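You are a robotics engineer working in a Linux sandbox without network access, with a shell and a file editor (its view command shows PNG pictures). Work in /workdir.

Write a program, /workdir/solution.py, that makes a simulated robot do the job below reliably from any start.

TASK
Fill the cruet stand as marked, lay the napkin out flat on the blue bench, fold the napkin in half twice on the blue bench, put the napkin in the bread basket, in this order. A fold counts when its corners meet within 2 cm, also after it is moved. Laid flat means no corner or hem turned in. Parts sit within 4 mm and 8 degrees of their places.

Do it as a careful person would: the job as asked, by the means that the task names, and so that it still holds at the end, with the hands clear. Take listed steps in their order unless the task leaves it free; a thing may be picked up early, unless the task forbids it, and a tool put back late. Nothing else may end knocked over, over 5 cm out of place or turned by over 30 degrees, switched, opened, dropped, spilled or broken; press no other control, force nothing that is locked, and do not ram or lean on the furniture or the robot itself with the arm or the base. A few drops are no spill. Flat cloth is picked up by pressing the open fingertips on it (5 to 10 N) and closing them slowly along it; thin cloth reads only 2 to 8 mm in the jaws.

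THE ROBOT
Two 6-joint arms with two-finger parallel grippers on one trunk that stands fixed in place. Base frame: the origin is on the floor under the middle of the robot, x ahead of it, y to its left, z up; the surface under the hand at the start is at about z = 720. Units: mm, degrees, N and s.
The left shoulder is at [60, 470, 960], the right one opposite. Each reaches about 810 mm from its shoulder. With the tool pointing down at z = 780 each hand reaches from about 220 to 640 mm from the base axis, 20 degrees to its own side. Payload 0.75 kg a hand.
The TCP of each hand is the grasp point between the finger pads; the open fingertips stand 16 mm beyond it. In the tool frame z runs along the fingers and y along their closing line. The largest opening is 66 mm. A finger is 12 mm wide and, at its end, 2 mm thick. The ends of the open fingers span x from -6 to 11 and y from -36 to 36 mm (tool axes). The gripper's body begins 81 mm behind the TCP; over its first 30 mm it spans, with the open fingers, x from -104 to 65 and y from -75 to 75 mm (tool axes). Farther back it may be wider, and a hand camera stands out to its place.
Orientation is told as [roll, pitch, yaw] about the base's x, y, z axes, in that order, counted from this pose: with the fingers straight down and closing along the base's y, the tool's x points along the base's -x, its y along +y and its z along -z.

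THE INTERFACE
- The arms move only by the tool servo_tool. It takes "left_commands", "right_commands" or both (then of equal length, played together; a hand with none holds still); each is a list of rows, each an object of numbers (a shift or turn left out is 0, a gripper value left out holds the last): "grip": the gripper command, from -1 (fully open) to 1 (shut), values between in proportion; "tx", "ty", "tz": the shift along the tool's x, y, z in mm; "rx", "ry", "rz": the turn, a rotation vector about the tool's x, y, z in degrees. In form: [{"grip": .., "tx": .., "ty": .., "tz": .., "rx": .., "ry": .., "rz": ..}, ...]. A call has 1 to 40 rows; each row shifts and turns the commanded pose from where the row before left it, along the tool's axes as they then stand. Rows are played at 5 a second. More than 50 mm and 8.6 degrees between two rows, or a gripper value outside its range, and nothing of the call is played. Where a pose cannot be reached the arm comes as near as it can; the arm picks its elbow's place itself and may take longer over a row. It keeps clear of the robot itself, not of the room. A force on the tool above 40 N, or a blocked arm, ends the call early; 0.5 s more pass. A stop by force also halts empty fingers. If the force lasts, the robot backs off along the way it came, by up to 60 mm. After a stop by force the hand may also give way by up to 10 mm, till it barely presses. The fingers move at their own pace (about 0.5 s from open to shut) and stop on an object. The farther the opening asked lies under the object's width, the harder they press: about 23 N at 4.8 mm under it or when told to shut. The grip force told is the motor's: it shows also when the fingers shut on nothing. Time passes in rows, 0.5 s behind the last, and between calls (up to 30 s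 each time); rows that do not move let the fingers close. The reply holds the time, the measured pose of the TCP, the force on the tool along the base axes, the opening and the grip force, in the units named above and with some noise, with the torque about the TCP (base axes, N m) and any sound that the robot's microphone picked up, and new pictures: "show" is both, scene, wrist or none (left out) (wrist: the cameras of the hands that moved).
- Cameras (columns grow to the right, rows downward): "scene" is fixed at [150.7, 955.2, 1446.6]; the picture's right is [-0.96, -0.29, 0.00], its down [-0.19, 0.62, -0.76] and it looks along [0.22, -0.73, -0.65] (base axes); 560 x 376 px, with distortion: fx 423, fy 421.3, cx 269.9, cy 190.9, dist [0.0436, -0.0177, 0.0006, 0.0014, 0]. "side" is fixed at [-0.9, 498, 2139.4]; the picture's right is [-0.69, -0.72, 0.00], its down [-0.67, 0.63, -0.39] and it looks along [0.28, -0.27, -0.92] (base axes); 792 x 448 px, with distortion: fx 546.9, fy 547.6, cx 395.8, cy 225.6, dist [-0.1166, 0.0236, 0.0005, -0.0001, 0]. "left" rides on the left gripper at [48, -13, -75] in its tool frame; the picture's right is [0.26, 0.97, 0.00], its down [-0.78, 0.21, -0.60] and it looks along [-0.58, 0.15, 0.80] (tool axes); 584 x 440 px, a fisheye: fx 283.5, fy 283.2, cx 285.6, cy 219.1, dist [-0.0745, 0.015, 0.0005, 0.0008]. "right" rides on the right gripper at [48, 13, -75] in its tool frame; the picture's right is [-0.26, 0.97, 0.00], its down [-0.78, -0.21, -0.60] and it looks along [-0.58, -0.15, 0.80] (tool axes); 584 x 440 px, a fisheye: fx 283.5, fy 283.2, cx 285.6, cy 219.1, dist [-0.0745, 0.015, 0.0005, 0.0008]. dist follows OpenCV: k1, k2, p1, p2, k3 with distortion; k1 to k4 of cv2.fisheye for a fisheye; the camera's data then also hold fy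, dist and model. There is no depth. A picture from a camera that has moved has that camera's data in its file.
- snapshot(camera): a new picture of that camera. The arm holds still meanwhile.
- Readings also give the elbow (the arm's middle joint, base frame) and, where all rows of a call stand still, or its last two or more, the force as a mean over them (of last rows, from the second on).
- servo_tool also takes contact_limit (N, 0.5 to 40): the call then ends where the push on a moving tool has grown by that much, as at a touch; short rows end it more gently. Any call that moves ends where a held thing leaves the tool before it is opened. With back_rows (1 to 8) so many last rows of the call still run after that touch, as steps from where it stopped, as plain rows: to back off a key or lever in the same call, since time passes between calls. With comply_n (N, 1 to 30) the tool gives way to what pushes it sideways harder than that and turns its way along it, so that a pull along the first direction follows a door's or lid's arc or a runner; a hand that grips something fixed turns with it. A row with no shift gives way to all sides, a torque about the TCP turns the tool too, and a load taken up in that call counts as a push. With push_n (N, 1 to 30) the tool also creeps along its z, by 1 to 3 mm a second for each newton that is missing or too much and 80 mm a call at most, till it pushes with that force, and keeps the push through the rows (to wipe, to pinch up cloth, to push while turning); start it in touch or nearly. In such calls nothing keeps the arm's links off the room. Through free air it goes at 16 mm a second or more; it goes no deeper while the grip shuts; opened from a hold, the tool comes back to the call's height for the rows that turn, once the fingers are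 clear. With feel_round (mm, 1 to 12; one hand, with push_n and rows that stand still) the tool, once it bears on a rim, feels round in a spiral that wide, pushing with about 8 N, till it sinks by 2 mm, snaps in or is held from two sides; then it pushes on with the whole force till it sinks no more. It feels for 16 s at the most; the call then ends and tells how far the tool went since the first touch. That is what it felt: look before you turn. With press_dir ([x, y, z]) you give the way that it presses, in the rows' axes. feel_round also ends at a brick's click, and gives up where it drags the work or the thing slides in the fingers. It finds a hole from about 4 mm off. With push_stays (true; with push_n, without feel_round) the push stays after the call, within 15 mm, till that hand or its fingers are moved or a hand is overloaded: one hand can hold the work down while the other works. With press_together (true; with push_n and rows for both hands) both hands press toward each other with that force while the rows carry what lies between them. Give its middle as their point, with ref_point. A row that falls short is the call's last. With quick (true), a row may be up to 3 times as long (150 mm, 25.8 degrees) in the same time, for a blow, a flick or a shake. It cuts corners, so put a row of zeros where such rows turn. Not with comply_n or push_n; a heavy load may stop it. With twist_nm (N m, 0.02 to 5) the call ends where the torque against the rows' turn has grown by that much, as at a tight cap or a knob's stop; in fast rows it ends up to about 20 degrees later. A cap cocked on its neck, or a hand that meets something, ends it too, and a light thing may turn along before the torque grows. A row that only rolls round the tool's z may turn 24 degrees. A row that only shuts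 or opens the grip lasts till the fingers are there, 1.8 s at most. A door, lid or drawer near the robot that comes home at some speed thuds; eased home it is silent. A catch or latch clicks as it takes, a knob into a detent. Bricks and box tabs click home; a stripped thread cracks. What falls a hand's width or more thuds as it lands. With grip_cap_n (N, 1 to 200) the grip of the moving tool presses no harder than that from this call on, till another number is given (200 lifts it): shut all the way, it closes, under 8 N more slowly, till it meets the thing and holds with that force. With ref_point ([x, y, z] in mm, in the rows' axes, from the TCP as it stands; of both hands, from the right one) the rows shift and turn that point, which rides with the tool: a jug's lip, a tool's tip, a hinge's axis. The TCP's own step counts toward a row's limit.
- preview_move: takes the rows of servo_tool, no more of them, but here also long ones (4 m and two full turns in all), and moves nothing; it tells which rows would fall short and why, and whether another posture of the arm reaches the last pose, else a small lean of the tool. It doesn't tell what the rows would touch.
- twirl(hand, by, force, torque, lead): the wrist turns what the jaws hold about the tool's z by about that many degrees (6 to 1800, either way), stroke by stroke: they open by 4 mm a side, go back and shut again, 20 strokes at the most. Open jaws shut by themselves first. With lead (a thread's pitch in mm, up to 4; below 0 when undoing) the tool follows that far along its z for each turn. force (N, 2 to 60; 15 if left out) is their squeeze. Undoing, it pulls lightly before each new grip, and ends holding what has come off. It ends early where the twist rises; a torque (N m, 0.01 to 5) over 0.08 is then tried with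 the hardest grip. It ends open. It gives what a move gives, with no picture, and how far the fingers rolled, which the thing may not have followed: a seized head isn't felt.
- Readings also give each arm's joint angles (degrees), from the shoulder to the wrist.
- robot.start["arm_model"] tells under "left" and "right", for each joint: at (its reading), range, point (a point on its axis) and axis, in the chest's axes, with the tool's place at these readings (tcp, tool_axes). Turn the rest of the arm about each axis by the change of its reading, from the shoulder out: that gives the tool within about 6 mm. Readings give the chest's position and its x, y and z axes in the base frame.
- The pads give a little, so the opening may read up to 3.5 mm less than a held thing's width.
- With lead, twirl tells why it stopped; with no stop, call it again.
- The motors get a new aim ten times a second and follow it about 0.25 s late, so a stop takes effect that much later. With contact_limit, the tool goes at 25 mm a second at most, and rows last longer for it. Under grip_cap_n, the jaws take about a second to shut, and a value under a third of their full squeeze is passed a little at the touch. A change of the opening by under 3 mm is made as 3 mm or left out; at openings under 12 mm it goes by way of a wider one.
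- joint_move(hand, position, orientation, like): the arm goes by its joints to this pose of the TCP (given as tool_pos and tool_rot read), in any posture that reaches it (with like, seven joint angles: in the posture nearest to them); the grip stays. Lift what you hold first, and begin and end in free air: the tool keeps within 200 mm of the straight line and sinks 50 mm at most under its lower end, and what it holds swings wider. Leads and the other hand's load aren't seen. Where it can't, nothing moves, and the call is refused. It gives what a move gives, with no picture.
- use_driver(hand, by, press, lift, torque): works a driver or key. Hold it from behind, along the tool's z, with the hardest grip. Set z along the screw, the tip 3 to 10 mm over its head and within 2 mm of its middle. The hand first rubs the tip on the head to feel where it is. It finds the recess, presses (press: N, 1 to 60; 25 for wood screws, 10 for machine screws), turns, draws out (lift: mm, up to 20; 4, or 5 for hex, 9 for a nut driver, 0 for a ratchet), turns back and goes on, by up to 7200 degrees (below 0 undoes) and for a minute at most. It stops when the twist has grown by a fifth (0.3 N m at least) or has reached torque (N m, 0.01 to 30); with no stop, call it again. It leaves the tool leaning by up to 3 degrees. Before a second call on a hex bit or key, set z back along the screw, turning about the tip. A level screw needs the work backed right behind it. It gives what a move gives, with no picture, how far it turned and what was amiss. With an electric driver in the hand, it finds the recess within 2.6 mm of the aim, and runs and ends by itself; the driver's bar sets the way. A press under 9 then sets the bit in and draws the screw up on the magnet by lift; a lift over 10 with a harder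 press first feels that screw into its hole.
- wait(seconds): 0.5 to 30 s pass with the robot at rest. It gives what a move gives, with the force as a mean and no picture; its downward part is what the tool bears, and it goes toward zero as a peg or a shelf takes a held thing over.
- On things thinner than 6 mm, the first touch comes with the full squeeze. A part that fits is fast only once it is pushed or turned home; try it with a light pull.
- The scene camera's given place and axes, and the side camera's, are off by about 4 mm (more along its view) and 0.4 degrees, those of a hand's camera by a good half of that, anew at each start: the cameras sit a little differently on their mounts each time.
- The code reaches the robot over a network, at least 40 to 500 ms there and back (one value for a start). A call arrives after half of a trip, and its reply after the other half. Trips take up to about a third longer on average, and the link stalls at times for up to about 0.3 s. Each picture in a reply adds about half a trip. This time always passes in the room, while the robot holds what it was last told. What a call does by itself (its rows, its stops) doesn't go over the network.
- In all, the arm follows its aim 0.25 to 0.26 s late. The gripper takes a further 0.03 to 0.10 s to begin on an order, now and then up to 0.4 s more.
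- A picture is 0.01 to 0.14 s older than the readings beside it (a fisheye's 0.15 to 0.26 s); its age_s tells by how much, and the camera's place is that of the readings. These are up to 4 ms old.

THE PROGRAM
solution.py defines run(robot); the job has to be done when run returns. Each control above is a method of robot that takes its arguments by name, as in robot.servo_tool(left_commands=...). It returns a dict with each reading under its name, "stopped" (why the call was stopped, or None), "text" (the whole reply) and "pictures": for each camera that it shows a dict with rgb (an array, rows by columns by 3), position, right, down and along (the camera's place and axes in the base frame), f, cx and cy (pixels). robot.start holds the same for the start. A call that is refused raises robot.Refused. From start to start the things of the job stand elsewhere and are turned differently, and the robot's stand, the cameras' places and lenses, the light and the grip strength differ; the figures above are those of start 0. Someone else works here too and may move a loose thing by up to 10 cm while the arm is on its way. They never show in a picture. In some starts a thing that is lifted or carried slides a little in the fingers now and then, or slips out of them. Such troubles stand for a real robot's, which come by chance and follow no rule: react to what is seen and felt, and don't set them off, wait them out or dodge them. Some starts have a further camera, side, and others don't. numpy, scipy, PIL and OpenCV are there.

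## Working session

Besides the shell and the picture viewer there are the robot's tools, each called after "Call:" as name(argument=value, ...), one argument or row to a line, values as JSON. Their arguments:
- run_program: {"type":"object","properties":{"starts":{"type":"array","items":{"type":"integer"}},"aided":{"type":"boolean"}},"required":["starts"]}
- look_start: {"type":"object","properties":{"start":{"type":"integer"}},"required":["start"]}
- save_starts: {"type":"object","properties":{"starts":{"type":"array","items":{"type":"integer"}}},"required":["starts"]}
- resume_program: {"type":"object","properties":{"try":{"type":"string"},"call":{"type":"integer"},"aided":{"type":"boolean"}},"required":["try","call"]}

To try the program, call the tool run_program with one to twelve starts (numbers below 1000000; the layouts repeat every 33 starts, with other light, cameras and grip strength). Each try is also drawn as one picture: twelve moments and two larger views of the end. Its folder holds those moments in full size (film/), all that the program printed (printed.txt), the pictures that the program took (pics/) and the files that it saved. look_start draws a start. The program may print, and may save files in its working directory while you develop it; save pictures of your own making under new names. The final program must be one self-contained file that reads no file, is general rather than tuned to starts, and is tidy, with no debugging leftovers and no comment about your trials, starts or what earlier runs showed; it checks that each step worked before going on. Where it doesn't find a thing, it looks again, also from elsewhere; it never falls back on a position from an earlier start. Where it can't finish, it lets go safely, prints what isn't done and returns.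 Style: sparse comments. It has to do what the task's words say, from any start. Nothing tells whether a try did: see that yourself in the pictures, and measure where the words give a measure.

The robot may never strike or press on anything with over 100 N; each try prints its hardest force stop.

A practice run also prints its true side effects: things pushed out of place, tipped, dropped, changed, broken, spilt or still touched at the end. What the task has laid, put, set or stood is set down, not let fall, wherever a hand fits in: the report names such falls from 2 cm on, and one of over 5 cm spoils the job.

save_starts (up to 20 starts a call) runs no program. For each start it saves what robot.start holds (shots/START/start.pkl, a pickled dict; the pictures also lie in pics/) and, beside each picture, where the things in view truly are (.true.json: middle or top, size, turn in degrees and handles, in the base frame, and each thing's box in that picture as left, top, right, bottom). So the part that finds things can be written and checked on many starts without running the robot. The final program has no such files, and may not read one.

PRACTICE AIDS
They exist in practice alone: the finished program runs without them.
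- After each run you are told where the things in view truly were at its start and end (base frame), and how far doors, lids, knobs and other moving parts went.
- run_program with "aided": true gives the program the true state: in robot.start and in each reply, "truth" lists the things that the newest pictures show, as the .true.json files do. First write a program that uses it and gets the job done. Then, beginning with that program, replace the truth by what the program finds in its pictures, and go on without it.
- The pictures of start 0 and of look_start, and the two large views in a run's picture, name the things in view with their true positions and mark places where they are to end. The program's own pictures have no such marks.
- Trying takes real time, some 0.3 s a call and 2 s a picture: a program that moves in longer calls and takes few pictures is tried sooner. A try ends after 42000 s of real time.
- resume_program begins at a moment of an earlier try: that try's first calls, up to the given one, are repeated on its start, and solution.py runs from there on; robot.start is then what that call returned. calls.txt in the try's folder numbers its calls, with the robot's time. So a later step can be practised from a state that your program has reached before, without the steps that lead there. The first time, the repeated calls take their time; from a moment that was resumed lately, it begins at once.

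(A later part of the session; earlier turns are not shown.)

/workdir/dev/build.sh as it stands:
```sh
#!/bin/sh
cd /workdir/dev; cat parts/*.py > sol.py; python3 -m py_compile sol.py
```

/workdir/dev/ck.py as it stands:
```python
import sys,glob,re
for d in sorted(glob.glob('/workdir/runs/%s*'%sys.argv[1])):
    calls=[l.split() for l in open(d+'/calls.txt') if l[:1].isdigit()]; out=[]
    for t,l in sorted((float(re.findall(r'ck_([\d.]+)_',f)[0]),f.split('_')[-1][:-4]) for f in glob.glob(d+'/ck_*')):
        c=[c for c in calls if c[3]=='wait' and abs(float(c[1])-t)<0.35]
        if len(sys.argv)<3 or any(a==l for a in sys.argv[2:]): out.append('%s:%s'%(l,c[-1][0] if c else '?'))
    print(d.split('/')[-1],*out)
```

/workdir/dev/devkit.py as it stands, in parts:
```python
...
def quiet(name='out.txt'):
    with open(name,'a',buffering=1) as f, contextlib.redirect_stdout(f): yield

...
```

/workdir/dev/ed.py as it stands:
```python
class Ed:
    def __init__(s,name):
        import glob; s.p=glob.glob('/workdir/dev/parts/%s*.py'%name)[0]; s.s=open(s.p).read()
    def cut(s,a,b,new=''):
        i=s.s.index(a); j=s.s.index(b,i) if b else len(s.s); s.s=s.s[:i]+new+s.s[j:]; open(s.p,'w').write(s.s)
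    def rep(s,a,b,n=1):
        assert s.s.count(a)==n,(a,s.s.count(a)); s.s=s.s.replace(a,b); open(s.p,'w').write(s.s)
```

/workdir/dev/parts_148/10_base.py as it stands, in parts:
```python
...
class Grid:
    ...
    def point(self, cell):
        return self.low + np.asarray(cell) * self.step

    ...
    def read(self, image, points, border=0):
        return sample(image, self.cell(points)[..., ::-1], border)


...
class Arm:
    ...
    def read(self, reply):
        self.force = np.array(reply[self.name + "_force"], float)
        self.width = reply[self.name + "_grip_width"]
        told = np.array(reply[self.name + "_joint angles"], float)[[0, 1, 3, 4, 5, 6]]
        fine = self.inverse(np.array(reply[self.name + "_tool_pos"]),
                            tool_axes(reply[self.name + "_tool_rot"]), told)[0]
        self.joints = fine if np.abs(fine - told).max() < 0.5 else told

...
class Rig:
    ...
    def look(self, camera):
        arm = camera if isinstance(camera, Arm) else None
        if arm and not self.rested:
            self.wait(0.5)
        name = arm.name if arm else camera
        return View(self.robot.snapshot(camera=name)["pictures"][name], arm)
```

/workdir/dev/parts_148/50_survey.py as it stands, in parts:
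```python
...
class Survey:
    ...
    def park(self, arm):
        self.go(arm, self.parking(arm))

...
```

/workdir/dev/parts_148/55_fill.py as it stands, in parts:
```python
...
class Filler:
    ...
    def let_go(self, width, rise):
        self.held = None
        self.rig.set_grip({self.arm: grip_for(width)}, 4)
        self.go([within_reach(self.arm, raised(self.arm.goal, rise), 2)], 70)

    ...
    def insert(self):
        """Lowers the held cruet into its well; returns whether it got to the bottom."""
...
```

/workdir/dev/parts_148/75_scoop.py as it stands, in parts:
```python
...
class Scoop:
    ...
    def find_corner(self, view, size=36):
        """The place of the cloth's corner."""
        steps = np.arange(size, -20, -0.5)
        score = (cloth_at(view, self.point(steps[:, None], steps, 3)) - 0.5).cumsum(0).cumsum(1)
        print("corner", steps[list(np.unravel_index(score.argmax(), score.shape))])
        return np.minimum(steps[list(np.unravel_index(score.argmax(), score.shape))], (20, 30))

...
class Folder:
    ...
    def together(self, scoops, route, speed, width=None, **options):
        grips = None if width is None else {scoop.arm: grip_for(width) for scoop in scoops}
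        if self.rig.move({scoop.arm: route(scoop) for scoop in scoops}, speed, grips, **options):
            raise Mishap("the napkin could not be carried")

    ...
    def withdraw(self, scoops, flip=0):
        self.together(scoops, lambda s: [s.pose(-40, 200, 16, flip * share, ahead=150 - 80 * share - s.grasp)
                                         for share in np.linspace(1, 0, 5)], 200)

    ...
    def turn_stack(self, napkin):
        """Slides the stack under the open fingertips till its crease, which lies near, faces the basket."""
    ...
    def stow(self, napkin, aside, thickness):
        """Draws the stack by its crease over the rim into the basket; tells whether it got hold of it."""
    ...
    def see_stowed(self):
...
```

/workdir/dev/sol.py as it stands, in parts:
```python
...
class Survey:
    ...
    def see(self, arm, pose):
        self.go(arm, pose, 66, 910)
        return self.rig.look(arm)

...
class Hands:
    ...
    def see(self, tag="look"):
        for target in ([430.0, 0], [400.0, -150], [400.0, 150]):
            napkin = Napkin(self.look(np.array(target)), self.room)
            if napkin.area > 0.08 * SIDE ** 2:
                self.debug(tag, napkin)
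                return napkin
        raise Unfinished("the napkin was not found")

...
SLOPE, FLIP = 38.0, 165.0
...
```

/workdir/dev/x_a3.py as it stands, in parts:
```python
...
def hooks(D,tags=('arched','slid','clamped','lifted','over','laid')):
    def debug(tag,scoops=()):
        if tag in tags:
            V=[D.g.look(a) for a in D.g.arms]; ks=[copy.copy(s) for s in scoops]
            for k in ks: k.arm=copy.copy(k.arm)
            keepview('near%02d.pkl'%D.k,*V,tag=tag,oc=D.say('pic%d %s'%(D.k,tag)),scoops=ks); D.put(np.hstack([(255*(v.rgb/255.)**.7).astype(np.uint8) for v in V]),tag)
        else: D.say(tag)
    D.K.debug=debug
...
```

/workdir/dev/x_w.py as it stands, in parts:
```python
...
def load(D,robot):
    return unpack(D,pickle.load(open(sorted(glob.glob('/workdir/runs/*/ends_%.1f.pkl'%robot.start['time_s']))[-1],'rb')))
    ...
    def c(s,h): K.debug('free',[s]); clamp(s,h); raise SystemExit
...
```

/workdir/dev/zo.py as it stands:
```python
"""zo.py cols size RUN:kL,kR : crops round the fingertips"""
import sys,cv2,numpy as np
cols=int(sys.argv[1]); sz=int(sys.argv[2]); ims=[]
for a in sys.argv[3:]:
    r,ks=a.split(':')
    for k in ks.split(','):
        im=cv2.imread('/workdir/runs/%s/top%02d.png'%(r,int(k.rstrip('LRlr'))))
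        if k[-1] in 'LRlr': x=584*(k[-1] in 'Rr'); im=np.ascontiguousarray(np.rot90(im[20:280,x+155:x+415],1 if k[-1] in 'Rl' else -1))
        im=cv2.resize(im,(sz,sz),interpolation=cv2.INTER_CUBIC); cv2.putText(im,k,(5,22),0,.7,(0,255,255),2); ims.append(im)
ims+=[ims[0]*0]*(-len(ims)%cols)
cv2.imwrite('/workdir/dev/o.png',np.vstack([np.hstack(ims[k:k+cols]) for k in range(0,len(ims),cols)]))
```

View /workdir/dev/o.png

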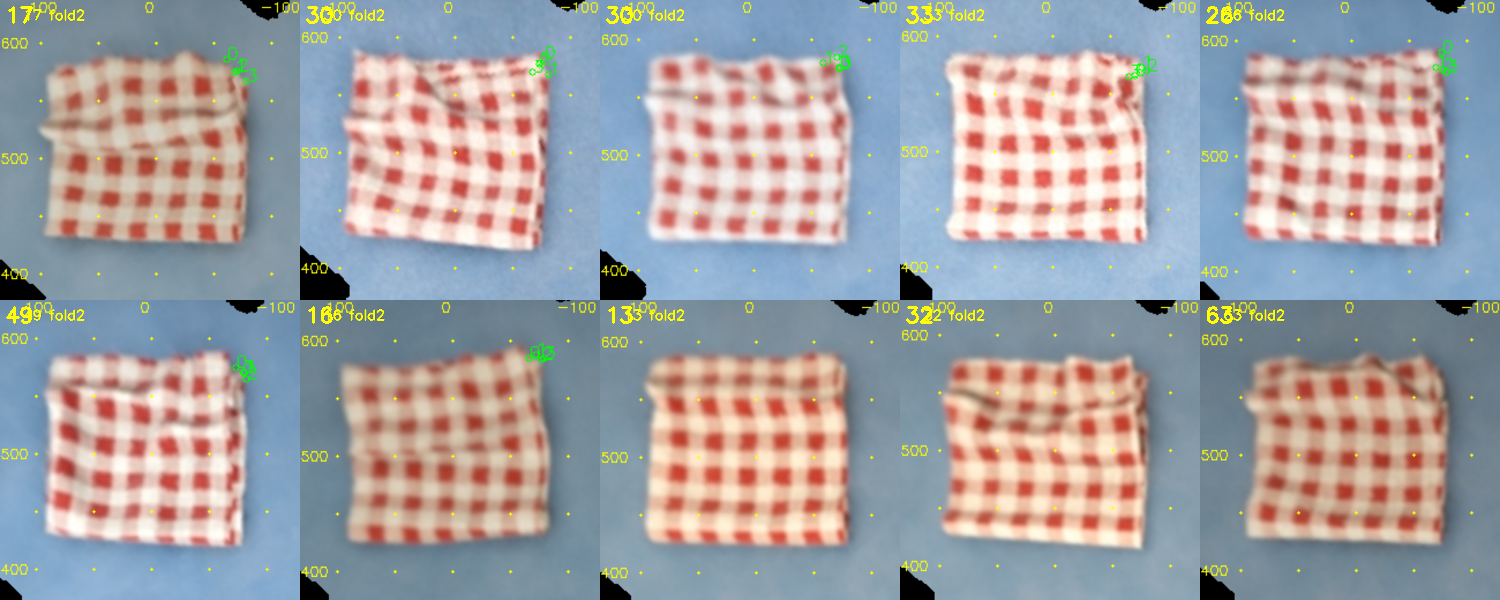

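```bash
cd /workdir/dev; ls -d ../runs/14[0-6]*; for r in 144 145 146; do python3 ck.py ${r}_start57 2>&1 | tr '\n' ' '; echo; done; grep -E "^corner|^tips|^left|fold2$" ../runs/148_start68/out.txt | tail -9; grep -h -A3 "^left " ../runs/147_start*/out.txt | grep -E "^corner" | paste - -; grep -h -A3 "^left " ../runs/148_start*/out.txt | grep -E "^corner" | paste - -;  awk '$0 ~ / 9[3-6][0-9]\./' ../runs/148_start67/calls.txt | cut -c1-110 | head -40; ls ../runs/148_start67/pics | wc -l; cat x_w.py | cut -c1-220
```

```text
../runs/140_start57
../runs/141_start57
../runs/142_start57
../runs/143_start57
../runs/144_start57
../runs/145_start57
../runs/146_start57
144_start57 fold1.0:533 taut:607 over:617 fold2.9:659 
145_start57 fold2.0:637 
146_start57 fold2.0:633 
corner [ 0.5 24. ]
corner [ 1.  -1.5]
corner [-3.  11.5]
corner [-10.5  18.5]
left 14.208560839626912
corner [15.  8.]
corner [17.  -6.5]
tips [array([0.2, 1.8, 2.2]), array([-1.2,  2.9,  0.9])]
 914 pic17 fold2
corner [ 7.  -2.5]	corner [16. -1.]
corner [-3.   1.5]	corner [11.   5.5]
corner [ 5.5 -2.5]	corner [9.5 4. ]
corner [ 6.5 -2. ]	corner [16.5  0.5]
corner [3.5 4.5]	corner [4. 1.]
corner [ 6. -3.]	corner [9.5 0. ]
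corner [ 4.5 -5. ]	corner [ 5.  -1.5]
corner [ 4.  -5.5]	corner [14.  7.]
corner [15.  8.]	corner [17.  -6.5]
corner [ 0. -5.]	corner [11.  -2.5]
corner [ 3.5 -3. ]	corner [15.5  1. ]
corner [ 1.  -2.5]	corner [11.5 -0.5]
681 934.7 s servo_tool
682 941.9 s servo_tool
683 943.1 s wait
684 943.2 s snapshot
685 943.4 s snapshot
686 944.5 s servo_tool
687 945.5 s servo_tool
688 946.9 s servo_tool
689 949.2 s servo_tool
690 951.0 s servo_tool
691 953.2 s servo_tool
692 961.7 s servo_tool
693 964.7 s servo_tool
694 965.9 s wait
695 966.0 s snapshot
696 966.2 s snapshot
697 967.7 s wait
274
from x_e2 import *
import pickle,glob
def pack(ends): return [(s.arm.name,{k:v for k,v in s.__dict__.items() if k!='arm'},{k:v for k,v in e.__dict__.items() if k!='arm'}) for s,e in ends.items()]
def unpack(D,d):
    out={}
    for n,a,b in d:
        s,e=Scoop.__new__(Scoop),Scoop.__new__(Scoop); s.__dict__.update(a); e.__dict__.update(b); s.arm=e.arm=getattr(D.g,n); out[s]=e
    return out
def ck(D,label,ends):
    D.ck(label); save('ends_%.1f.pkl'%D.g.reply['time_s'],pack(ends))
def load(D,robot):
    return unpack(D,pickle.load(open(sorted(glob.glob('/workdir/runs/*/ends_%.1f.pkl'%robot.start['time_s']))[-1],'rb')))
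def upto(D,robot,stop,aside=0):
    g,K=D.g,D.K
    if D.label.startswith('fold1'):
        N=D.H.see('fold1'); fl,nl,nr,fr=N.upright
        sides=(g.left,nl,fl,40,12),(g.right,nr,fr,28,24)
        ends={Scoop(a,n,f-n,N.middle,*b):Scoop(a,f,n-f,N.middle) for a,n,f,*b in sides}
        c,o=ends; assert K.take_end(c,o,aside); ck(D,'taut',ends)
    else: ends=load(D,robot); c,o=ends
    if stop=='taut': return ends
    if D.label=='taut': over(D,ends)
    return ends
def over(D,ends):
    g,K=D.g,D.K; c,o=ends
    for s,e in ends.items(): e.grasp,e.deep=s.grasp+3,s.deep
    span=lambda ss: np.subtract(*(s.point(s.grasp,s.deep,0)[:2] for s in ss))@o.inward
    ends[c].deep+=span(ends.values())-span(ends); print('left',ends[c].deep,'span',span(ends))
    K.together(ends,lambda s:[K.arc(s,ends[s],k/12) for k in range(3,13)],110,pressing=True)
    K.debug('over',ends.values())
    for e in ends.values(): e.corner=e.corner+e.find_corner(g.look(e.arm))[0]*e.along
    K.together(ends.values(),lambda s:[s.pose(s.deep,26,0,FLIP,SLOPE+5)],60,pressing=True)
    print("tips",[(e.fingertip()-[e.grasp,e.deep,26]).round(1) for e in ends.values()]); ck(D,'over',ends)
def state(D,tag,s):
    g=D.g; print('   ',tag,s.fingertip().round(1),s.arm.width,g.reply[s.arm.name+'_grasp_force'],g.reply['stopped']); D.say(tag)
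def wipe(robot,cap=2):
    D=Dev(robot); hooks(D,('clamped','lifted','over','laid','wiped')); g,K=D.g,D.K
    with quiet():
        ends=upto(D,robot,'over'); c,o=ends.values()
        P=lambda s,i,h,w=0:s.pose(i,h,w,FLIP,SLOPE+5)
        K.together([c,o],lambda s:[P(s,s.deep,22 if s is c else 12)],60,pressing=True); K.debug('laid',[o]); state(D,'down',o)
        g.set_grip({g.right:1},4,grip_cap_n=cap); state(D,'cap',o)
        for i in range(int(o.deep)-6,-20,-6):
            g.move({g.right:[P(o,i,12)]},30,pressing=True); state(D,'w',o)
        K.debug('wiped',[o])
        g.set_grip({g.right:grip_for(16)},2,grip_cap_n=200); g.move({g.right:[P(o,-28,70,16)]},60)
        K.let_go(c,22,False); K.withdraw([c,o],FLIP); D.H.see('fold2')
def hems(D,robot,aside=0):
    g,K=D.g,D.K
    if not D.label.startswith('fold1'): return load(D,robot)
    N=D.H.see('fold1'); fl,nl,nr,fr=N.upright
    sides=(g.left,nl,fl,40,12),(g.right,nr,fr,28,24)
    ends={Scoop(a,n,f-n,N.middle,*b):Scoop(a,f,n-f,N.middle) for a,n,f,*b in sides}; c,o=ends
    above=sloped(c.arm,o.point(48,100,180),heading(-o.inward),52,-90)
    g.travel({o.arm:[o.pose(*p,0,-45,46) for p in((-70,200),(-24,65))],c.arm:[above,raised(above,-60)]},220,{o.arm:grip_for(o.gape)})
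    print('hems',K.take_hems(o,aside)); K.together([o],lambda s:[s.pose(s.deep,10,ahead=-2)],70); c.grasp=24
    K.together([c],lambda s:[s.pose(-16,80,0,-45,46)],150,c.gape); K.debug('above',[c])
    K.together([c],lambda s:[s.pose(-26,14,s.gape)],150); c.follow_corner(g.look(c.arm)); K.debug('before',[c]); ck(D,'before',ends)
    return ends
def crease(robot,deep=3,clear=2):
    D=Dev(robot); hooks(D,('above','before')); g,K=D.g,D.K
    with quiet():
        ends=hems(D,robot); c,o=ends; hooks(D,('under','half','clamped','lifted'))
        c.deep=deep; floor=K.slide_in(c,clear); h=floor+max(3,clear)
        K.together([c],lambda s:[s.pose(s.deep,h,s.gape)],50); K.jaws([c],lambda s,w:s.pose(s.deep,h,w),c.gape,12); K.debug('half',[c])
        K.jaws([c],lambda s,w:s.pose(s.deep,h,w),12,0); print('clamp',c.arm.width); K.debug('clamped',[c])
        K.tauten(o,c); K.debug('lifted',[c,o]); print('span',np.subtract(*(s.point(s.grasp,s.deep,0)[:2] for s in ends))@o.inward); ck(D,'taut',ends)
def save_fold(D,label,holds,route):
    D.ck(label); save('ends_%.1f.pkl'%D.g.reply['time_s'],([{k:v for k,v in h.__dict__.items() if k!='arm'} for h in holds],route))
def load_fold(D,robot):
    hs,route=pickle.load(open(sorted(glob.glob('/workdir/runs/*/ends_%.1f.pkl'%robot.start['time_s']))[-1],'rb')); holds=[]
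    for a,d in zip(D.g.arms,hs): h=Hold.__new__(Hold); h.__dict__.update(d); h.arm=a; holds.append(h)
    return holds,route
def laid(D,robot):
    g,H,K=D.g,D.H,D.K
    if D.label.startswith('look'):
        N=H.see(); holds,route=H.plan_fold(N.midline([HEM,HEM+7],14)+[DRIFT,0],66,H.first_places()); H.take_ridge(holds,N.weave()[0])
        H.carry(holds,route[:2],80); H.carry(holds,route[2:7],120); g.settle(g.arms,3,2); K.debug('start'); save_fold(D,'start1',holds,route)
    else: holds,route=load_fold(D,robot)
    if D.label=='start1':
        H.carry(holds,route[7:10],90); g.settle(g.arms,2,2); K.debug('laid'); save_fold(D,'laid1',holds,route)
    return holds,route
def release0(robot):
    D=Dev(robot); hooks(D,('start','laid','open','swept','up')); g,K=D.g,D.K; arms=g.arms
    with quiet():
        holds,route=laid(D,robot); print([tip_of(a.pose()) for a in arms])
        g.set_grip({a:grip_for(22) for a in arms},2); K.debug('open')
        g.travel(dict(zip(arms,zip(*route[10:11]))),80); K.debug('swept'); print([tip_of(a.pose()) for a in arms])
        g.travel(dict(zip(arms,zip(*route[11:]))),80); K.debug('up'); D.H.see('fold1')
def ridge(robot,width=38):
    sol.RIDGE=width
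    D=Dev(robot); hooks(D,('pinched','laid','up')); g,K,H=D.g,D.K,D.H; dbg=H.debug
    H.debug=lambda tag,N=None,marks=(): dbg(tag,N,marks) if N is not None else K.debug(tag)
    with quiet():
        H.halve(H.see()); K.debug('up'); H.see('fold1')
def only_hems(robot,aside=0):
    D=Dev(robot); hooks(D,('arched','under','slid','free','clamped')); g,K=D.g,D.K; clamp=K.clamp
    def c(s,h): K.debug('free',[s]); clamp(s,h); raise SystemExit
    K.clamp=c
    with quiet(), contextlib.suppress(SystemExit): hems(D,robot,aside)
def rel(robot,mode):
    D=Dev(robot); hooks(D,()); g,K=D.g,D.K
    with quiet():
        ends=upto(D,robot,'over'); c,o=ends.values(); P=lambda s,i,h,w=0:s.pose(i,h,w,FLIP,SLOPE+5)
        if mode=='base': K.let_go(c,22,False); K.let_go(o,12,True)
        else:
            K.together([c,o],lambda s:[P(s,s.deep,22 if s is c else 12)],60,pressing=True)
            o.deep-=mode; K.together([o],lambda s:[P(s,s.deep,12)],40,pressing=True); state(D,'pulled',o); state(D,'left',c)
            g.play({g.right:[P(o,o.deep,12,w) for w in(8,16,16)]},{g.right:[grip_for(w) for w in(8,16,16)]},pressing=True); state(D,'open',o)
            K.together([o],lambda s:[P(s,-18,12,16),P(s,-28,70,16)],60); state(D,'out',o)
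            K.let_go(c,22,False)
        K.withdraw([c,o],FLIP); D.H.see('fold2')
```

```bash
cd /workdir/dev; ls ../runs/148_start67/pics/*.png | tail -32 | xargs -n1 basename | tr '\n' ' '; python3 - <<'EOF'
import cv2,glob,numpy as np,re
out=[]
for r,t in (('67',965),('68',914)):
    d='/workdir/runs/148_start%s/'%r; L=[l.split() for l in open(d+'calls.txt')]; S=[l for l in L if l[-1]=='snapshot']
    P=sorted(glob.glob(d+'pics/*.png')); P=[p for p in P if not p.split('/')[-1].startswith('000')]
    print(len(S),len(P)); k=max(i for i,l in enumerate(S) if float(l[1])<t-10); off=len(P)-len(S)
    ims=[cv2.resize(cv2.imread(p),(438,330)) for p in P[k+off-3:k+off+1]]; out.append(np.hstack(ims))
cv2.imwrite('o.png',(255*(np.vstack(out)/255.)**.75).astype(np.uint8))
EOF
```

```text
678_right.png 682_right.png 690_right.png 709_right.png 712_right.png 716_left.png 737_right.png 741_left.png 742_right.png 752_left.png 753_right.png 757_right.png 761_right.png 765_right.png 777_left.png 778_right.png 800_left.png 801_right.png 824_left.png 825_right.png 847_left.png 848_right.png 871_right.png 874_right.png 878_right.png 881_right.png 885_right.png 895_right.png 899_left.png 909_left.png 913_right.png 916_right.png 133 133
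150 150
```

View /workdir/dev/o.png

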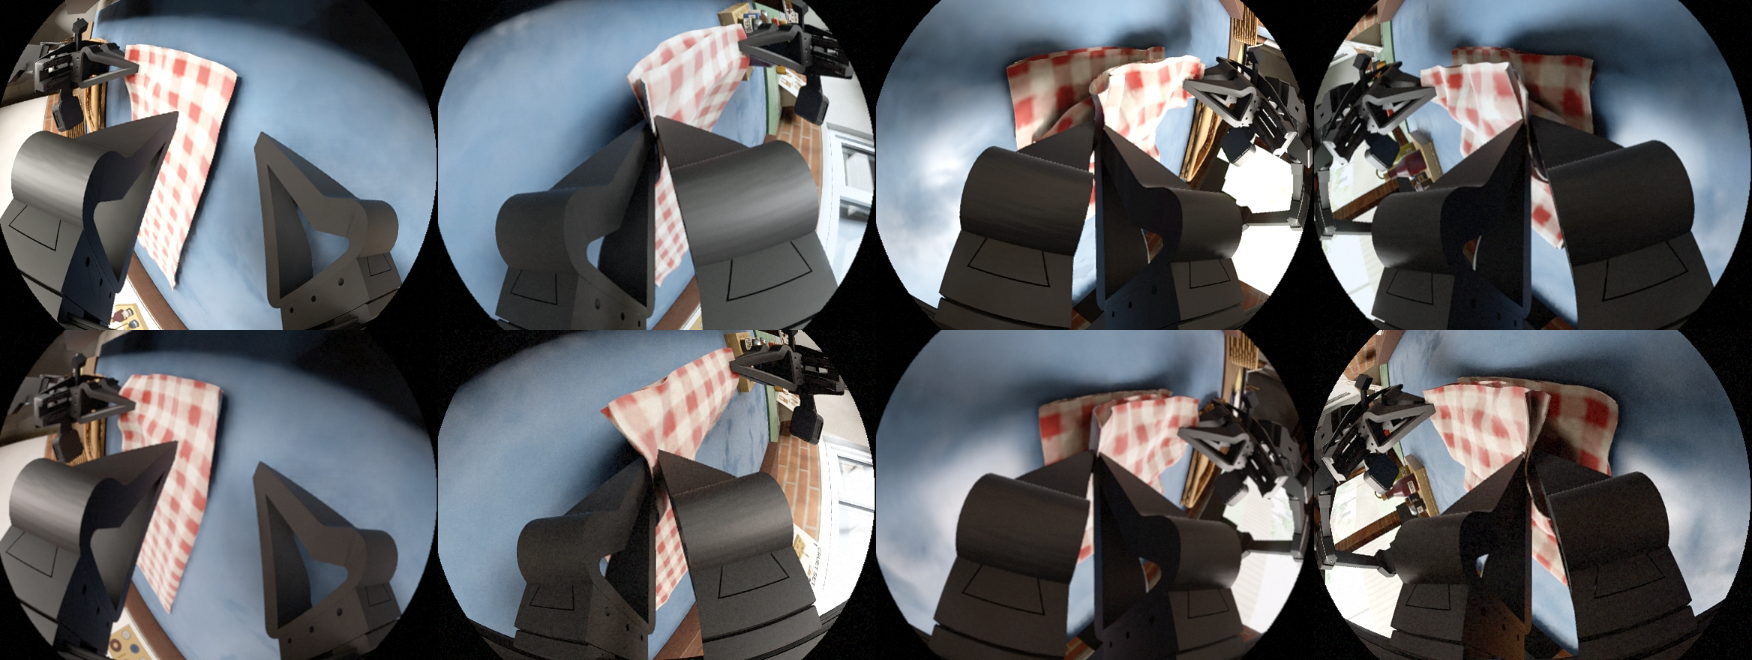

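```bash
cd /workdir/dev; python3 - <<'EOF'
from ed import Ed
e=Ed('75')
e.rep("(153 - start.grasp)","(ARC - start.grasp)")
e.rep("SLOPE, FLIP = 38.0, 165.0\n","SLOPE, FLIP = 38.0, 165.0\nARC = 135.0  # a higher arc sets the crease beyond the strip's middle\n")
EOF
bash build.sh; cat > x_v.py <<'EOF'
from x_w import *
def arc(robot,h,stow=False):
    sol.ARC=h; D=Dev(robot); hooks(D,()); g,K=D.g,D.K
    with quiet():
        ends=load(D,robot); c,o=ends
        for s,e in ends.items(): e.grasp,e.deep=s.grasp+4,s.deep-7
        span=lambda ss: np.subtract(*(s.point(s.grasp,s.deep,0)[:2] for s in ss))@o.inward
        ends[c].deep+=span(ends.values())-span(ends); print('grasps',c.grasp,o.grasp); D.say('taut')
        K.together(ends,lambda s:[K.arc(s,ends[s],k/12) for k in range(3,13)],110,pressing=True); D.say('over')
        for e in ends.values(): e.corner=e.corner+e.find_corner(g.look(e.arm))[0]*e.along
        K.let_go(*ends.values()); K.withdraw(list(ends.values()),FLIP); N=D.H.see('fold2')
        if stow:
            D.S.park(g.left); K.turn_stack(N); N=D.H.see('turned'); K.stow(N,0,1.5); K.see_stowed()
EOF
cat > ../solution.py <<'EOF'
import sys; sys.path.insert(0,'/workdir/dev')
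from x_v import *
def run(robot): arc(robot,135)
EOF
grep -A1 "fold2" ../runs/14[456]_start57/out.txt | cut -c1-200
```

```text
../runs/144_start57/out.txt: 780 pic9 fold2 [[574, -73, 5], [571, -72, 2], [569, -76, 1], [567, -78, 1]] 0.25 top 13 gaps [4, 7, 4, 9, 7, 2]
../runs/144_start57/out.txt-   seen 0.260 [167. 171. 169. 168.]  [5. 4. 7. 2.] [4. 2.] [14, 14, 19, 12] 
--
../runs/145_start57/out.txt: 769 pic0 fold2 [[573, -71, 5], [568, -74, 2], [568, -76, 1], [567, -78, 1]] 0.25 top 15 gaps [6, 8, 2, 10, 4, 2]
../runs/145_start57/out.txt-   seen 0.260 [167. 170. 171. 168.]  [5. 6. 7. 3.] [5. 2.] [14, 19, 19, 12] 
--
../runs/146_start57/out.txt: 768 pic0 fold2 [[569, -75, 5], [560, -81, 2], [568, -76, 1], [567, -78, 1]] 0.26 top 15 gaps [11, 4, 9, 5, 7, 2]
../runs/146_start57/out.txt-   seen 0.258 [165. 170. 172. 166.]  [4. 4. 9. 3.] [6. 3.] [14, 18, 26, 14] 
```

Call:
resume_program(
  try="144_start57",
  call=607,
  aided=true,
)

```text
start 57: the program ran to its end; ended at 768 s after 24 calls; force stops 0; side effects: cs basket was pushed out of place; picture: runs/149_start57/film.png
truly, at the start (base frame, mm): cruet stand middle [310.0, 429.0, 798.0], turned -79.0 degrees; oil flask middle [583.0, 368.0, 783.0], turned -14.0 degrees; vinegar flask middle [528.0, 150.0, 783.0], turned 104.0 degrees; salt shaker middle [391.0, 595.0, 752.0], turned -174.0 degrees; pepper shaker middle [608.0, 289.0, 752.0], turned -12.0 degrees; toothpick pot middle [489.0, 459.0, 753.0], turned 44.0 degrees; napkin middle [383.0, 69.0, 743.0], its own corners [[336.0, 69.0, 721.0], [389.0, -36.0, 723.0], [382.0, 26.0, 774.0], [378.0, 215.0, 721.0]], 21% lying open; blue bench top [390.0, 110.0, 720.0], turned -90.0 degrees; bread basket top [305.0, -210.0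, 726.0], turned -90.0 degrees; bread basket middle [305.0, -210.0, 735.0], turned -90.0 degrees
truly, at the end (base frame, mm): cruet stand middle [309.0, 430.0, 798.0], turned -78.0 degrees; oil flask middle [327.0, 477.0, 791.0], turned -41.0 degrees; vinegar flask middle [345.0, 395.0, 791.0], turned -157.0 degrees; salt shaker middle [263.0, 479.0, 760.0], turned 118.0 degrees; pepper shaker middle [285.0, 369.0, 760.0], turned 22.0 degrees; toothpick pot middle [273.0, 422.0, 761.0], turned 73.0 degrees; napkin middle [493.0, 6.0, 723.0], its own corners [[571.0, -73.0, 725.0], [567.0, -75.0, 722.0], [573.0, -72.0, 721.0], [571.0, -74.0, 721.0]], 26% lying open; blue bench top [390.0, 110.0, 720.0], turned -90.0 degrees; bread basket top [383.0, -369.0, 726.0], turned -89.0 degrees; bread basket middle [383.0, -369.0, 735.0], turned -89.0 degrees
```

```bash
cd /workdir/dev; cut -c1-200 ../runs/149_start57/out.txt; python3 zo.py 2 400 146_start57:0 149_start57:0
```

```text
grasps 24 32.0
 729 taut [[267, -60, 76], [279, -61, 88], [572, -76, 1], [571, -77, 1]] 0.46 top 88 gaps [17, 1]
 743 over [[559, -57, 54], [544, -75, 52], [572, -76, 1], [571, -77, 1]] 0.26 top 56 gaps [23, 57, 58, 57, 57, 1]
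corner [-1.  -4.5]
corner [7. 0.]
tips [array([1.4, 3.8, 3.9]), array([ 2.7,  2.8, -0.1])]
 746 laid [[566, -67, 35], [549, -80, 37], [572, -76, 1], [570, -78, 1]] 0.26 top 37 gaps [21, 35, 42, 35, 41, 2]
 750 off [[571, -77, 5], [566, -79, 2], [572, -76, 1], [570, -78, 1]] 0.26 top 33 gaps [6, 4, 6, 4, 4, 2]
 754 off [[570, -77, 5], [566, -79, 2], [572, -76, 1], [570, -78, 1]] 0.26 top 15 gaps [5, 4, 6, 4, 4, 2]
 766 pic0 fold2 [[570, -77, 5], [566, -79, 2], [572, -76, 1], [570, -78, 1]] 0.26 top 15 gaps [5, 4, 6, 4, 4, 2]
   seen 0.260 [169. 169. 170. 167.]  [4. 2. 8. 3.] [4. 2.] [13, 14, 20, 12] 
```

View /workdir/dev/o.png

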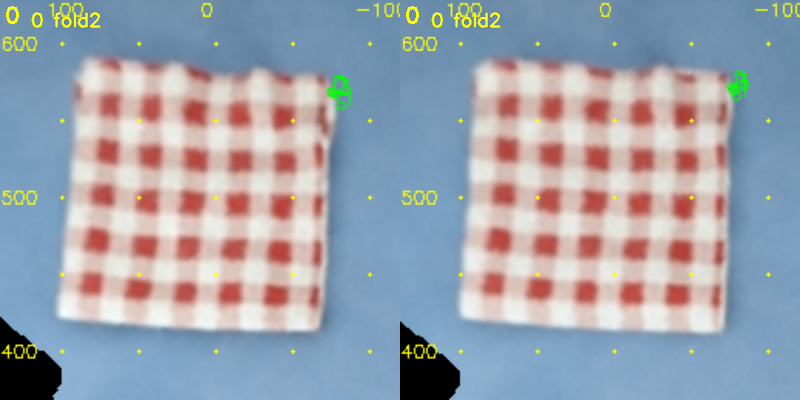

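```bash
cd /workdir/dev; for f in ../runs/1[1-4]*/out.txt; do grep -A1 -E "pic[0-9]+ fold2" $f | grep -v "^--" | paste - - | sed -E "s/.*\]\] ([0-9.]+) top ([0-9]+).*seen [0-9.]+ (\[[^]]*\]).*/top \2 \3/" | sed "s|^|$(echo $f | cut -d/ -f3) |"; done | cut -c1-70 | paste - - ; ls -d parts_*; for p in parts_1*; do grep -h "high \* UP" $p/75_scoop.py; done; python3 - <<'EOF'
import re,glob
for f in sorted(glob.glob('/workdir/runs/14[49]*/out.txt')+glob.glob('/workdir/runs/147*/out.txt')):
    print(f[14:25],[(m[1],m[2],m[3]) for m in re.finditer(r'(over|laid|off) \[\[.*\]\] ([0-9.]+) top (\d+)',open(f).read())][:4])
EOF
```

```text
120_start34 top 33 [175. 170. 158. 159.]	120_start34 top 33 [170. 167. 171. 171.]
120_start37 top 38 [167. 161. 164. 160.]	120_start37 top 35 [158. 178. 169. 172.]
120_start40 top 24 [165. 175. 163. 167.]	120_start43 top 22 [167. 163. 160. 172.]
120_start43 top 27 [170. 176. 148. 170.]	120_start45 top 29 [167. 174. 170. 171.]
120_start45 top 23 [167. 162. 168. 165.]	135_start35 top 18 [169. 176. 174. 170.]
135_start35 top 28 [157. 165. 195. 181.]	135_start41 top 31 [158. 162. 163. 167.]
135_start41 top 30 [176. 189. 161. 165.]	135_start41 top 26 [169. 166. 170. 170.]
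135_start60 top 25 [178. 170. 172. 179.]	135_start60 top 27 [164. 167. 162. 158.]
136_start47 top 25 [161. 195. 165. 168.]	136_start52 top 48 [186. 182. 151. 174.]
137_start54 top 42 [174. 160. 161. 174.]	137_start55 top 44 [152. 156. 168. 165.]
137_start57 top 36 [159. 169. 165. 166.]	137_start57 top 24 [166. 177. 167. 159.]
137_start58 top 33 [162. 152. 170. 171.]	138_start57 top 30 [170. 200. 160. 164.]
142_start57 top 15 [336. 163. 334. 162.]	144_start57 top 13 [167. 171. 169. 168.]
145_start57 top 15 [167. 170. 171. 168.]	146_start57 top 15 [165. 170. 172. 166.]
147_start59 top 30 [162. 170. 151. 171.]	147_start61 top 32 [164. 165. 149. 171.]
147_start62 top 24 [157. 172. 157. 171.]	147_start63 top 27 [164. 167. 159. 168.]
147_start64 top 26 [171. 165. 152. 172.]	147_start64 top 29 [169. 165. 155. 167.]
147_start65 top 19 [163. 170. 151. 172.]	148_start67  965 pic17 fold2	   seen 0.227 [144. 177. 144. 169.]  [5. 
148_start68  914 pic17 fold2	   seen 0.226 [156. 177. 133. 166.]  [ 5.	148_start69  818 pic13 fold2	   seen 0.253 [164. 169. 159. 174.]  [4. 
148_start69 1353 pic32 fold2	   seen 0.243 [162. 171. 149. 170.]  [ 4.	148_start69 2394 pic63 fold2	   seen 0.238 [159. 169. 150. 169.]  [ 2.
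149_start57 top 15 [169. 169. 170. 167.]	
parts_093
parts_102
parts_120
parts_131
parts_133
parts_135
parts_136
parts_147
parts_148
        return sloped(start.arm, first + ahead * (last - first) + 95 * high * UP,
        return sloped(start.arm, first + ahead * (last - first) + 95 * high * UP,
        tip = first + ahead * (last - first) + (153 - start.grasp) * high * UP
        tip = first + ahead * (last - first) + (153 - start.grasp) * high * UP
        tip = first + ahead * (last - first) + (153 - start.grasp) * high * UP
        tip = first + ahead * (last - first) + (153 - start.grasp) * high * UP
        tip = first + ahead * (last - first) + (153 - start.grasp) * high * UP
        tip = first + ahead * (last - first) + (153 - start.grasp) * high * UP
144_start57 [('over', '0.25', '56'), ('laid', '0.25', '34'), ('laid', '0.25', '32')]
147_start59 [('over', '0.22', '51'), ('laid', '0.23', '36'), ('off', '0.23', '34'), ('off', '0.24', '30')]
147_start61 [('over', '0.24', '54'), ('laid', '0.25', '39'), ('off', '0.25', '37'), ('off', '0.25', '32')]
147_start62 [('over', '0.24', '57'), ('laid', '0.24', '40'), ('off', '0.24', '27'), ('off', '0.24', '24')]
147_start63 [('over', '0.24', '50'), ('laid', '0.24', '33'), ('off', '0.24', '31'), ('off', '0.25', '27')]
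147_start64 [('over', '0.24', '62'), ('laid', '0.23', '46'), ('off', '0.24', '33'), ('off', '0.25', '26')]
147_start65 [('over', '0.23', '59'), ('laid', '0.24', '41'), ('off', '0.24', '35'), ('off', '0.24', '19')]
149_start57 [('over', '0.26', '56'), ('laid', '0.26', '37'), ('off', '0.26', '33'), ('off', '0.26', '15')]
```

```bash
cd /workdir/dev; for f in ../runs/14[78]*/out.txt; do echo $f | cut -d/ -f3; grep -A1 -E "pic[0-9]+ stowed" $f | grep -v "^--" | paste - - | cut -c1-200; done; sed -n '90,223p' ../runs/148_start66/out.txt | cut -c1-100 | grep -v "^locate" | head -40; grep "^locate" ../runs/148_start66/out.txt | awk '{print $2,$4,$6}' | sort | uniq -c
```

```text
147_start59
147_start61
1426 pic39 stowed [[457, -280, 11], [460, -300, 9], [452, -290, 10], [458, -296, 13]] 0.26 top 27 gaps [20, 11, 12, 16, 6, 8]	   seen 0.256 [164. 174. 168. 164.]  [3. 6. 2. 4.] [4. 2.] [14, 19, 12, 15
1496 pic41 stowed [[426, -162, 11], [427, -182, 9], [419, -173, 10], [426, -178, 13]] 0.26 top 24 gaps [20, 13, 12, 16, 5, 9]	   seen 0.257 [165. 173. 168. 165.]  [3. 6. 1. 4.] [4. 2.] [13, 17, 12, 17
147_start62
1651 pic35 stowed [[464, -285, 7], [451, -291, 14], [460, -285, 11], [463, -285, 8]] 0.25 top 30 gaps [15, 5, 11, 1, 14, 4]	   seen 0.249 [164. 162. 171. 163.]  [3. 5. 7. 3.] [6. 4.] [13, 22, 12, 13] 
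1718 pic37 stowed [[429, -171, 7], [418, -176, 14], [426, -170, 11], [428, -170, 8]] 0.25 top 28 gaps [14, 5, 11, 1, 13, 3]	   seen 0.250 [165. 162. 172. 163.]  [3. 6. 6. 3.] [5. 4.] [13, 21, 12, 13] 
147_start63
1503 pic42 stowed [[439, -275, 22], [444, -269, 12], [448, -273, 10], [443, -276, 7]] 0.26 top 24 gaps [12, 15, 6, 15, 8, 6]	   seen 0.254 [165. 169. 166. 165.]  [1. 2. 3. 1.] [1. 2.] [12, 14, 14, 11]
1571 pic44 stowed [[412, -163, 22], [418, -158, 12], [421, -162, 10], [416, -163, 7]] 0.25 top 24 gaps [13, 15, 5, 15, 8, 6]	   seen 0.253 [164. 168. 167. 165.]  [1. 3. 3. 2.] [2. 3.] [12, 15, 12, 12]
147_start64
 829 pic31 stowed [[446, -265, 12], [451, -287, 13], [447, -271, 7], [450, -286, 8]] 0.25 top 31 gaps [22, 7, 17, 21, 5, 15]	   seen 0.252 [161. 169. 167. 167.]  [2. 4. 4. 7.] [5. 5.] [13, 15, 12, 16]
1326 pic60 stowed [[461, -289, 20], [459, -269, 7], [466, -280, 7], [465, -279, 7]] 0.26 top 30 gaps [23, 16, 13, 16, 11, 1]	   seen 0.254 [165. 174. 166. 162.]  [1. 8. 6. 2.] [6. 2.] [12, 25, 19, 10]
1366 pic62 stowed [[431, -177, 20], [429, -157, 7], [436, -169, 7], [435, -167, 7]] 0.26 top 29 gaps [23, 16, 13, 16, 11, 2]	   seen 0.253 [165. 174. 165. 162.]  [0. 8. 5. 2.] [5. 2.] [10, 23, 18, 10]
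147_start65
 825 pic23 stowed [[474, -282, 18], [477, -282, 9], [479, -281, 8], [480, -281, 7]] 0.26 top 19 gaps [9, 11, 2, 12, 3, 1]	   seen 0.253 [166. 166. 166. 166.]  [2. 5. 1. 2.] [3. 1.] [12, 16, 12, 12] 
148_start66
148_start67
1131 pic23 stowed	   seen 0.278 [167. 181. 169. 181.]  [2. 2. 2. 4.] [4. 2.] [14, 16, 12, 11] 
1184 pic25 stowed	   seen 0.278 [166. 180. 170. 180.]  [2. 1. 2. 4.] [4. 2.] [12, 13, 9, 10] 
148_start68
1013 pic21 stowed	   seen 0.268 [166. 175. 167. 176.]  [1. 4. 3. 1.] [3. 2.] [12, 14, 14, 11] 
1054 pic23 stowed	   seen 0.268 [166. 175. 167. 177.]  [2. 3. 3. 2.] [3. 2.] [12, 14, 10, 13] 
148_start69
2581 pic69 stowed	   seen 0.269 [165. 179. 162. 179.]  [0. 4. 4. 1.] [4. 2.] [10, 14, 14, 10] 
2628 pic71 stowed	   seen 0.269 [166. 178. 162. 179.]  [0. 3. 4. 1.] [3. 2.] [12, 14, 13, 10] 
aim 112 0.98
   well [-0.2 -0.2  0.4]
aim 112 0.97
   well [-0.1 -0.5  0.2]
off [ 0.3 -0.5  5.5]
down [-0.3 -0.2 -0.1  0.  -0.1  0. ]
down [-0.7  0.1  1.2  0.1  0.  -0.3]
plan salt shaker 7.2 [ 243.4  438.3  775.     0.   -20.  -119.8]
check salt shaker [11.3 -0.9  0. ]
hover None 0.3409090909090909
plan salt shaker 7.9 [ 241.9  432.9  775.     0.   -20.  -151.5]
check salt shaker [2.6 7.  0. ]
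hover [ 1.  -1.9  0. ] 0.36363636363636365
width 0.0 [-2.  -0.8 -0.9 -0.1 -0.1  0.1]
plan salt shaker 8.7 [ 245.2  437.6  775.     0.   -20.  -119.9]
check salt shaker None
plan salt shaker 9.0 [ 251.4  312.7  775.     0.   -20.  -109.4]
check salt shaker None
plan salt shaker 9.0 [ 246.   438.3  775.     0.   -20.  -119.7]
check salt shaker [-3.6 10.9  0. ]
hover None 0.29545454545454547
plan salt shaker 8.1 [ 244.7  437.6  775.     0.   -20.  -119.9]
check salt shaker None
plan salt shaker 7.7 [ 242.2  433.3  775.     0.   -20.  -151.4]
check salt shaker [5.1 2.2 0. ]
hover [-1.4 -0.7  0. ] 0.38636363636363635
width 0.0 [-1.1 -0.1 -1.5 -0.4  0.1  0.1]
plan salt shaker 9.0 [243.6 339.3 775.    0.  -20.  124.6]
check salt shaker None
plan salt shaker 9.0 [ 248.8  443.8  775.     0.   -20.  -117.9]
check salt shaker [-8.7 12.7  0. ]
hover None 0.29545454545454547
Stopped: not in the cruet stand: toothpick pot, salt shaker, pepper shaker. Not done: filling the cr
      2 oil 9 0.00
      1 oil 9 0.12
     10 pepper 2 0.00
     21 pepper 9 0.00
      3 salt 9 0.00
      1 salt 9 0.03
      3 salt 9 0.05
      4 salt 9 0.06
      1 salt 9 0.08
      1 salt 9 0.10
      1 salt 9 0.11
     84 toothpick 9 0.00
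      1 vinegar 9 0.12
```

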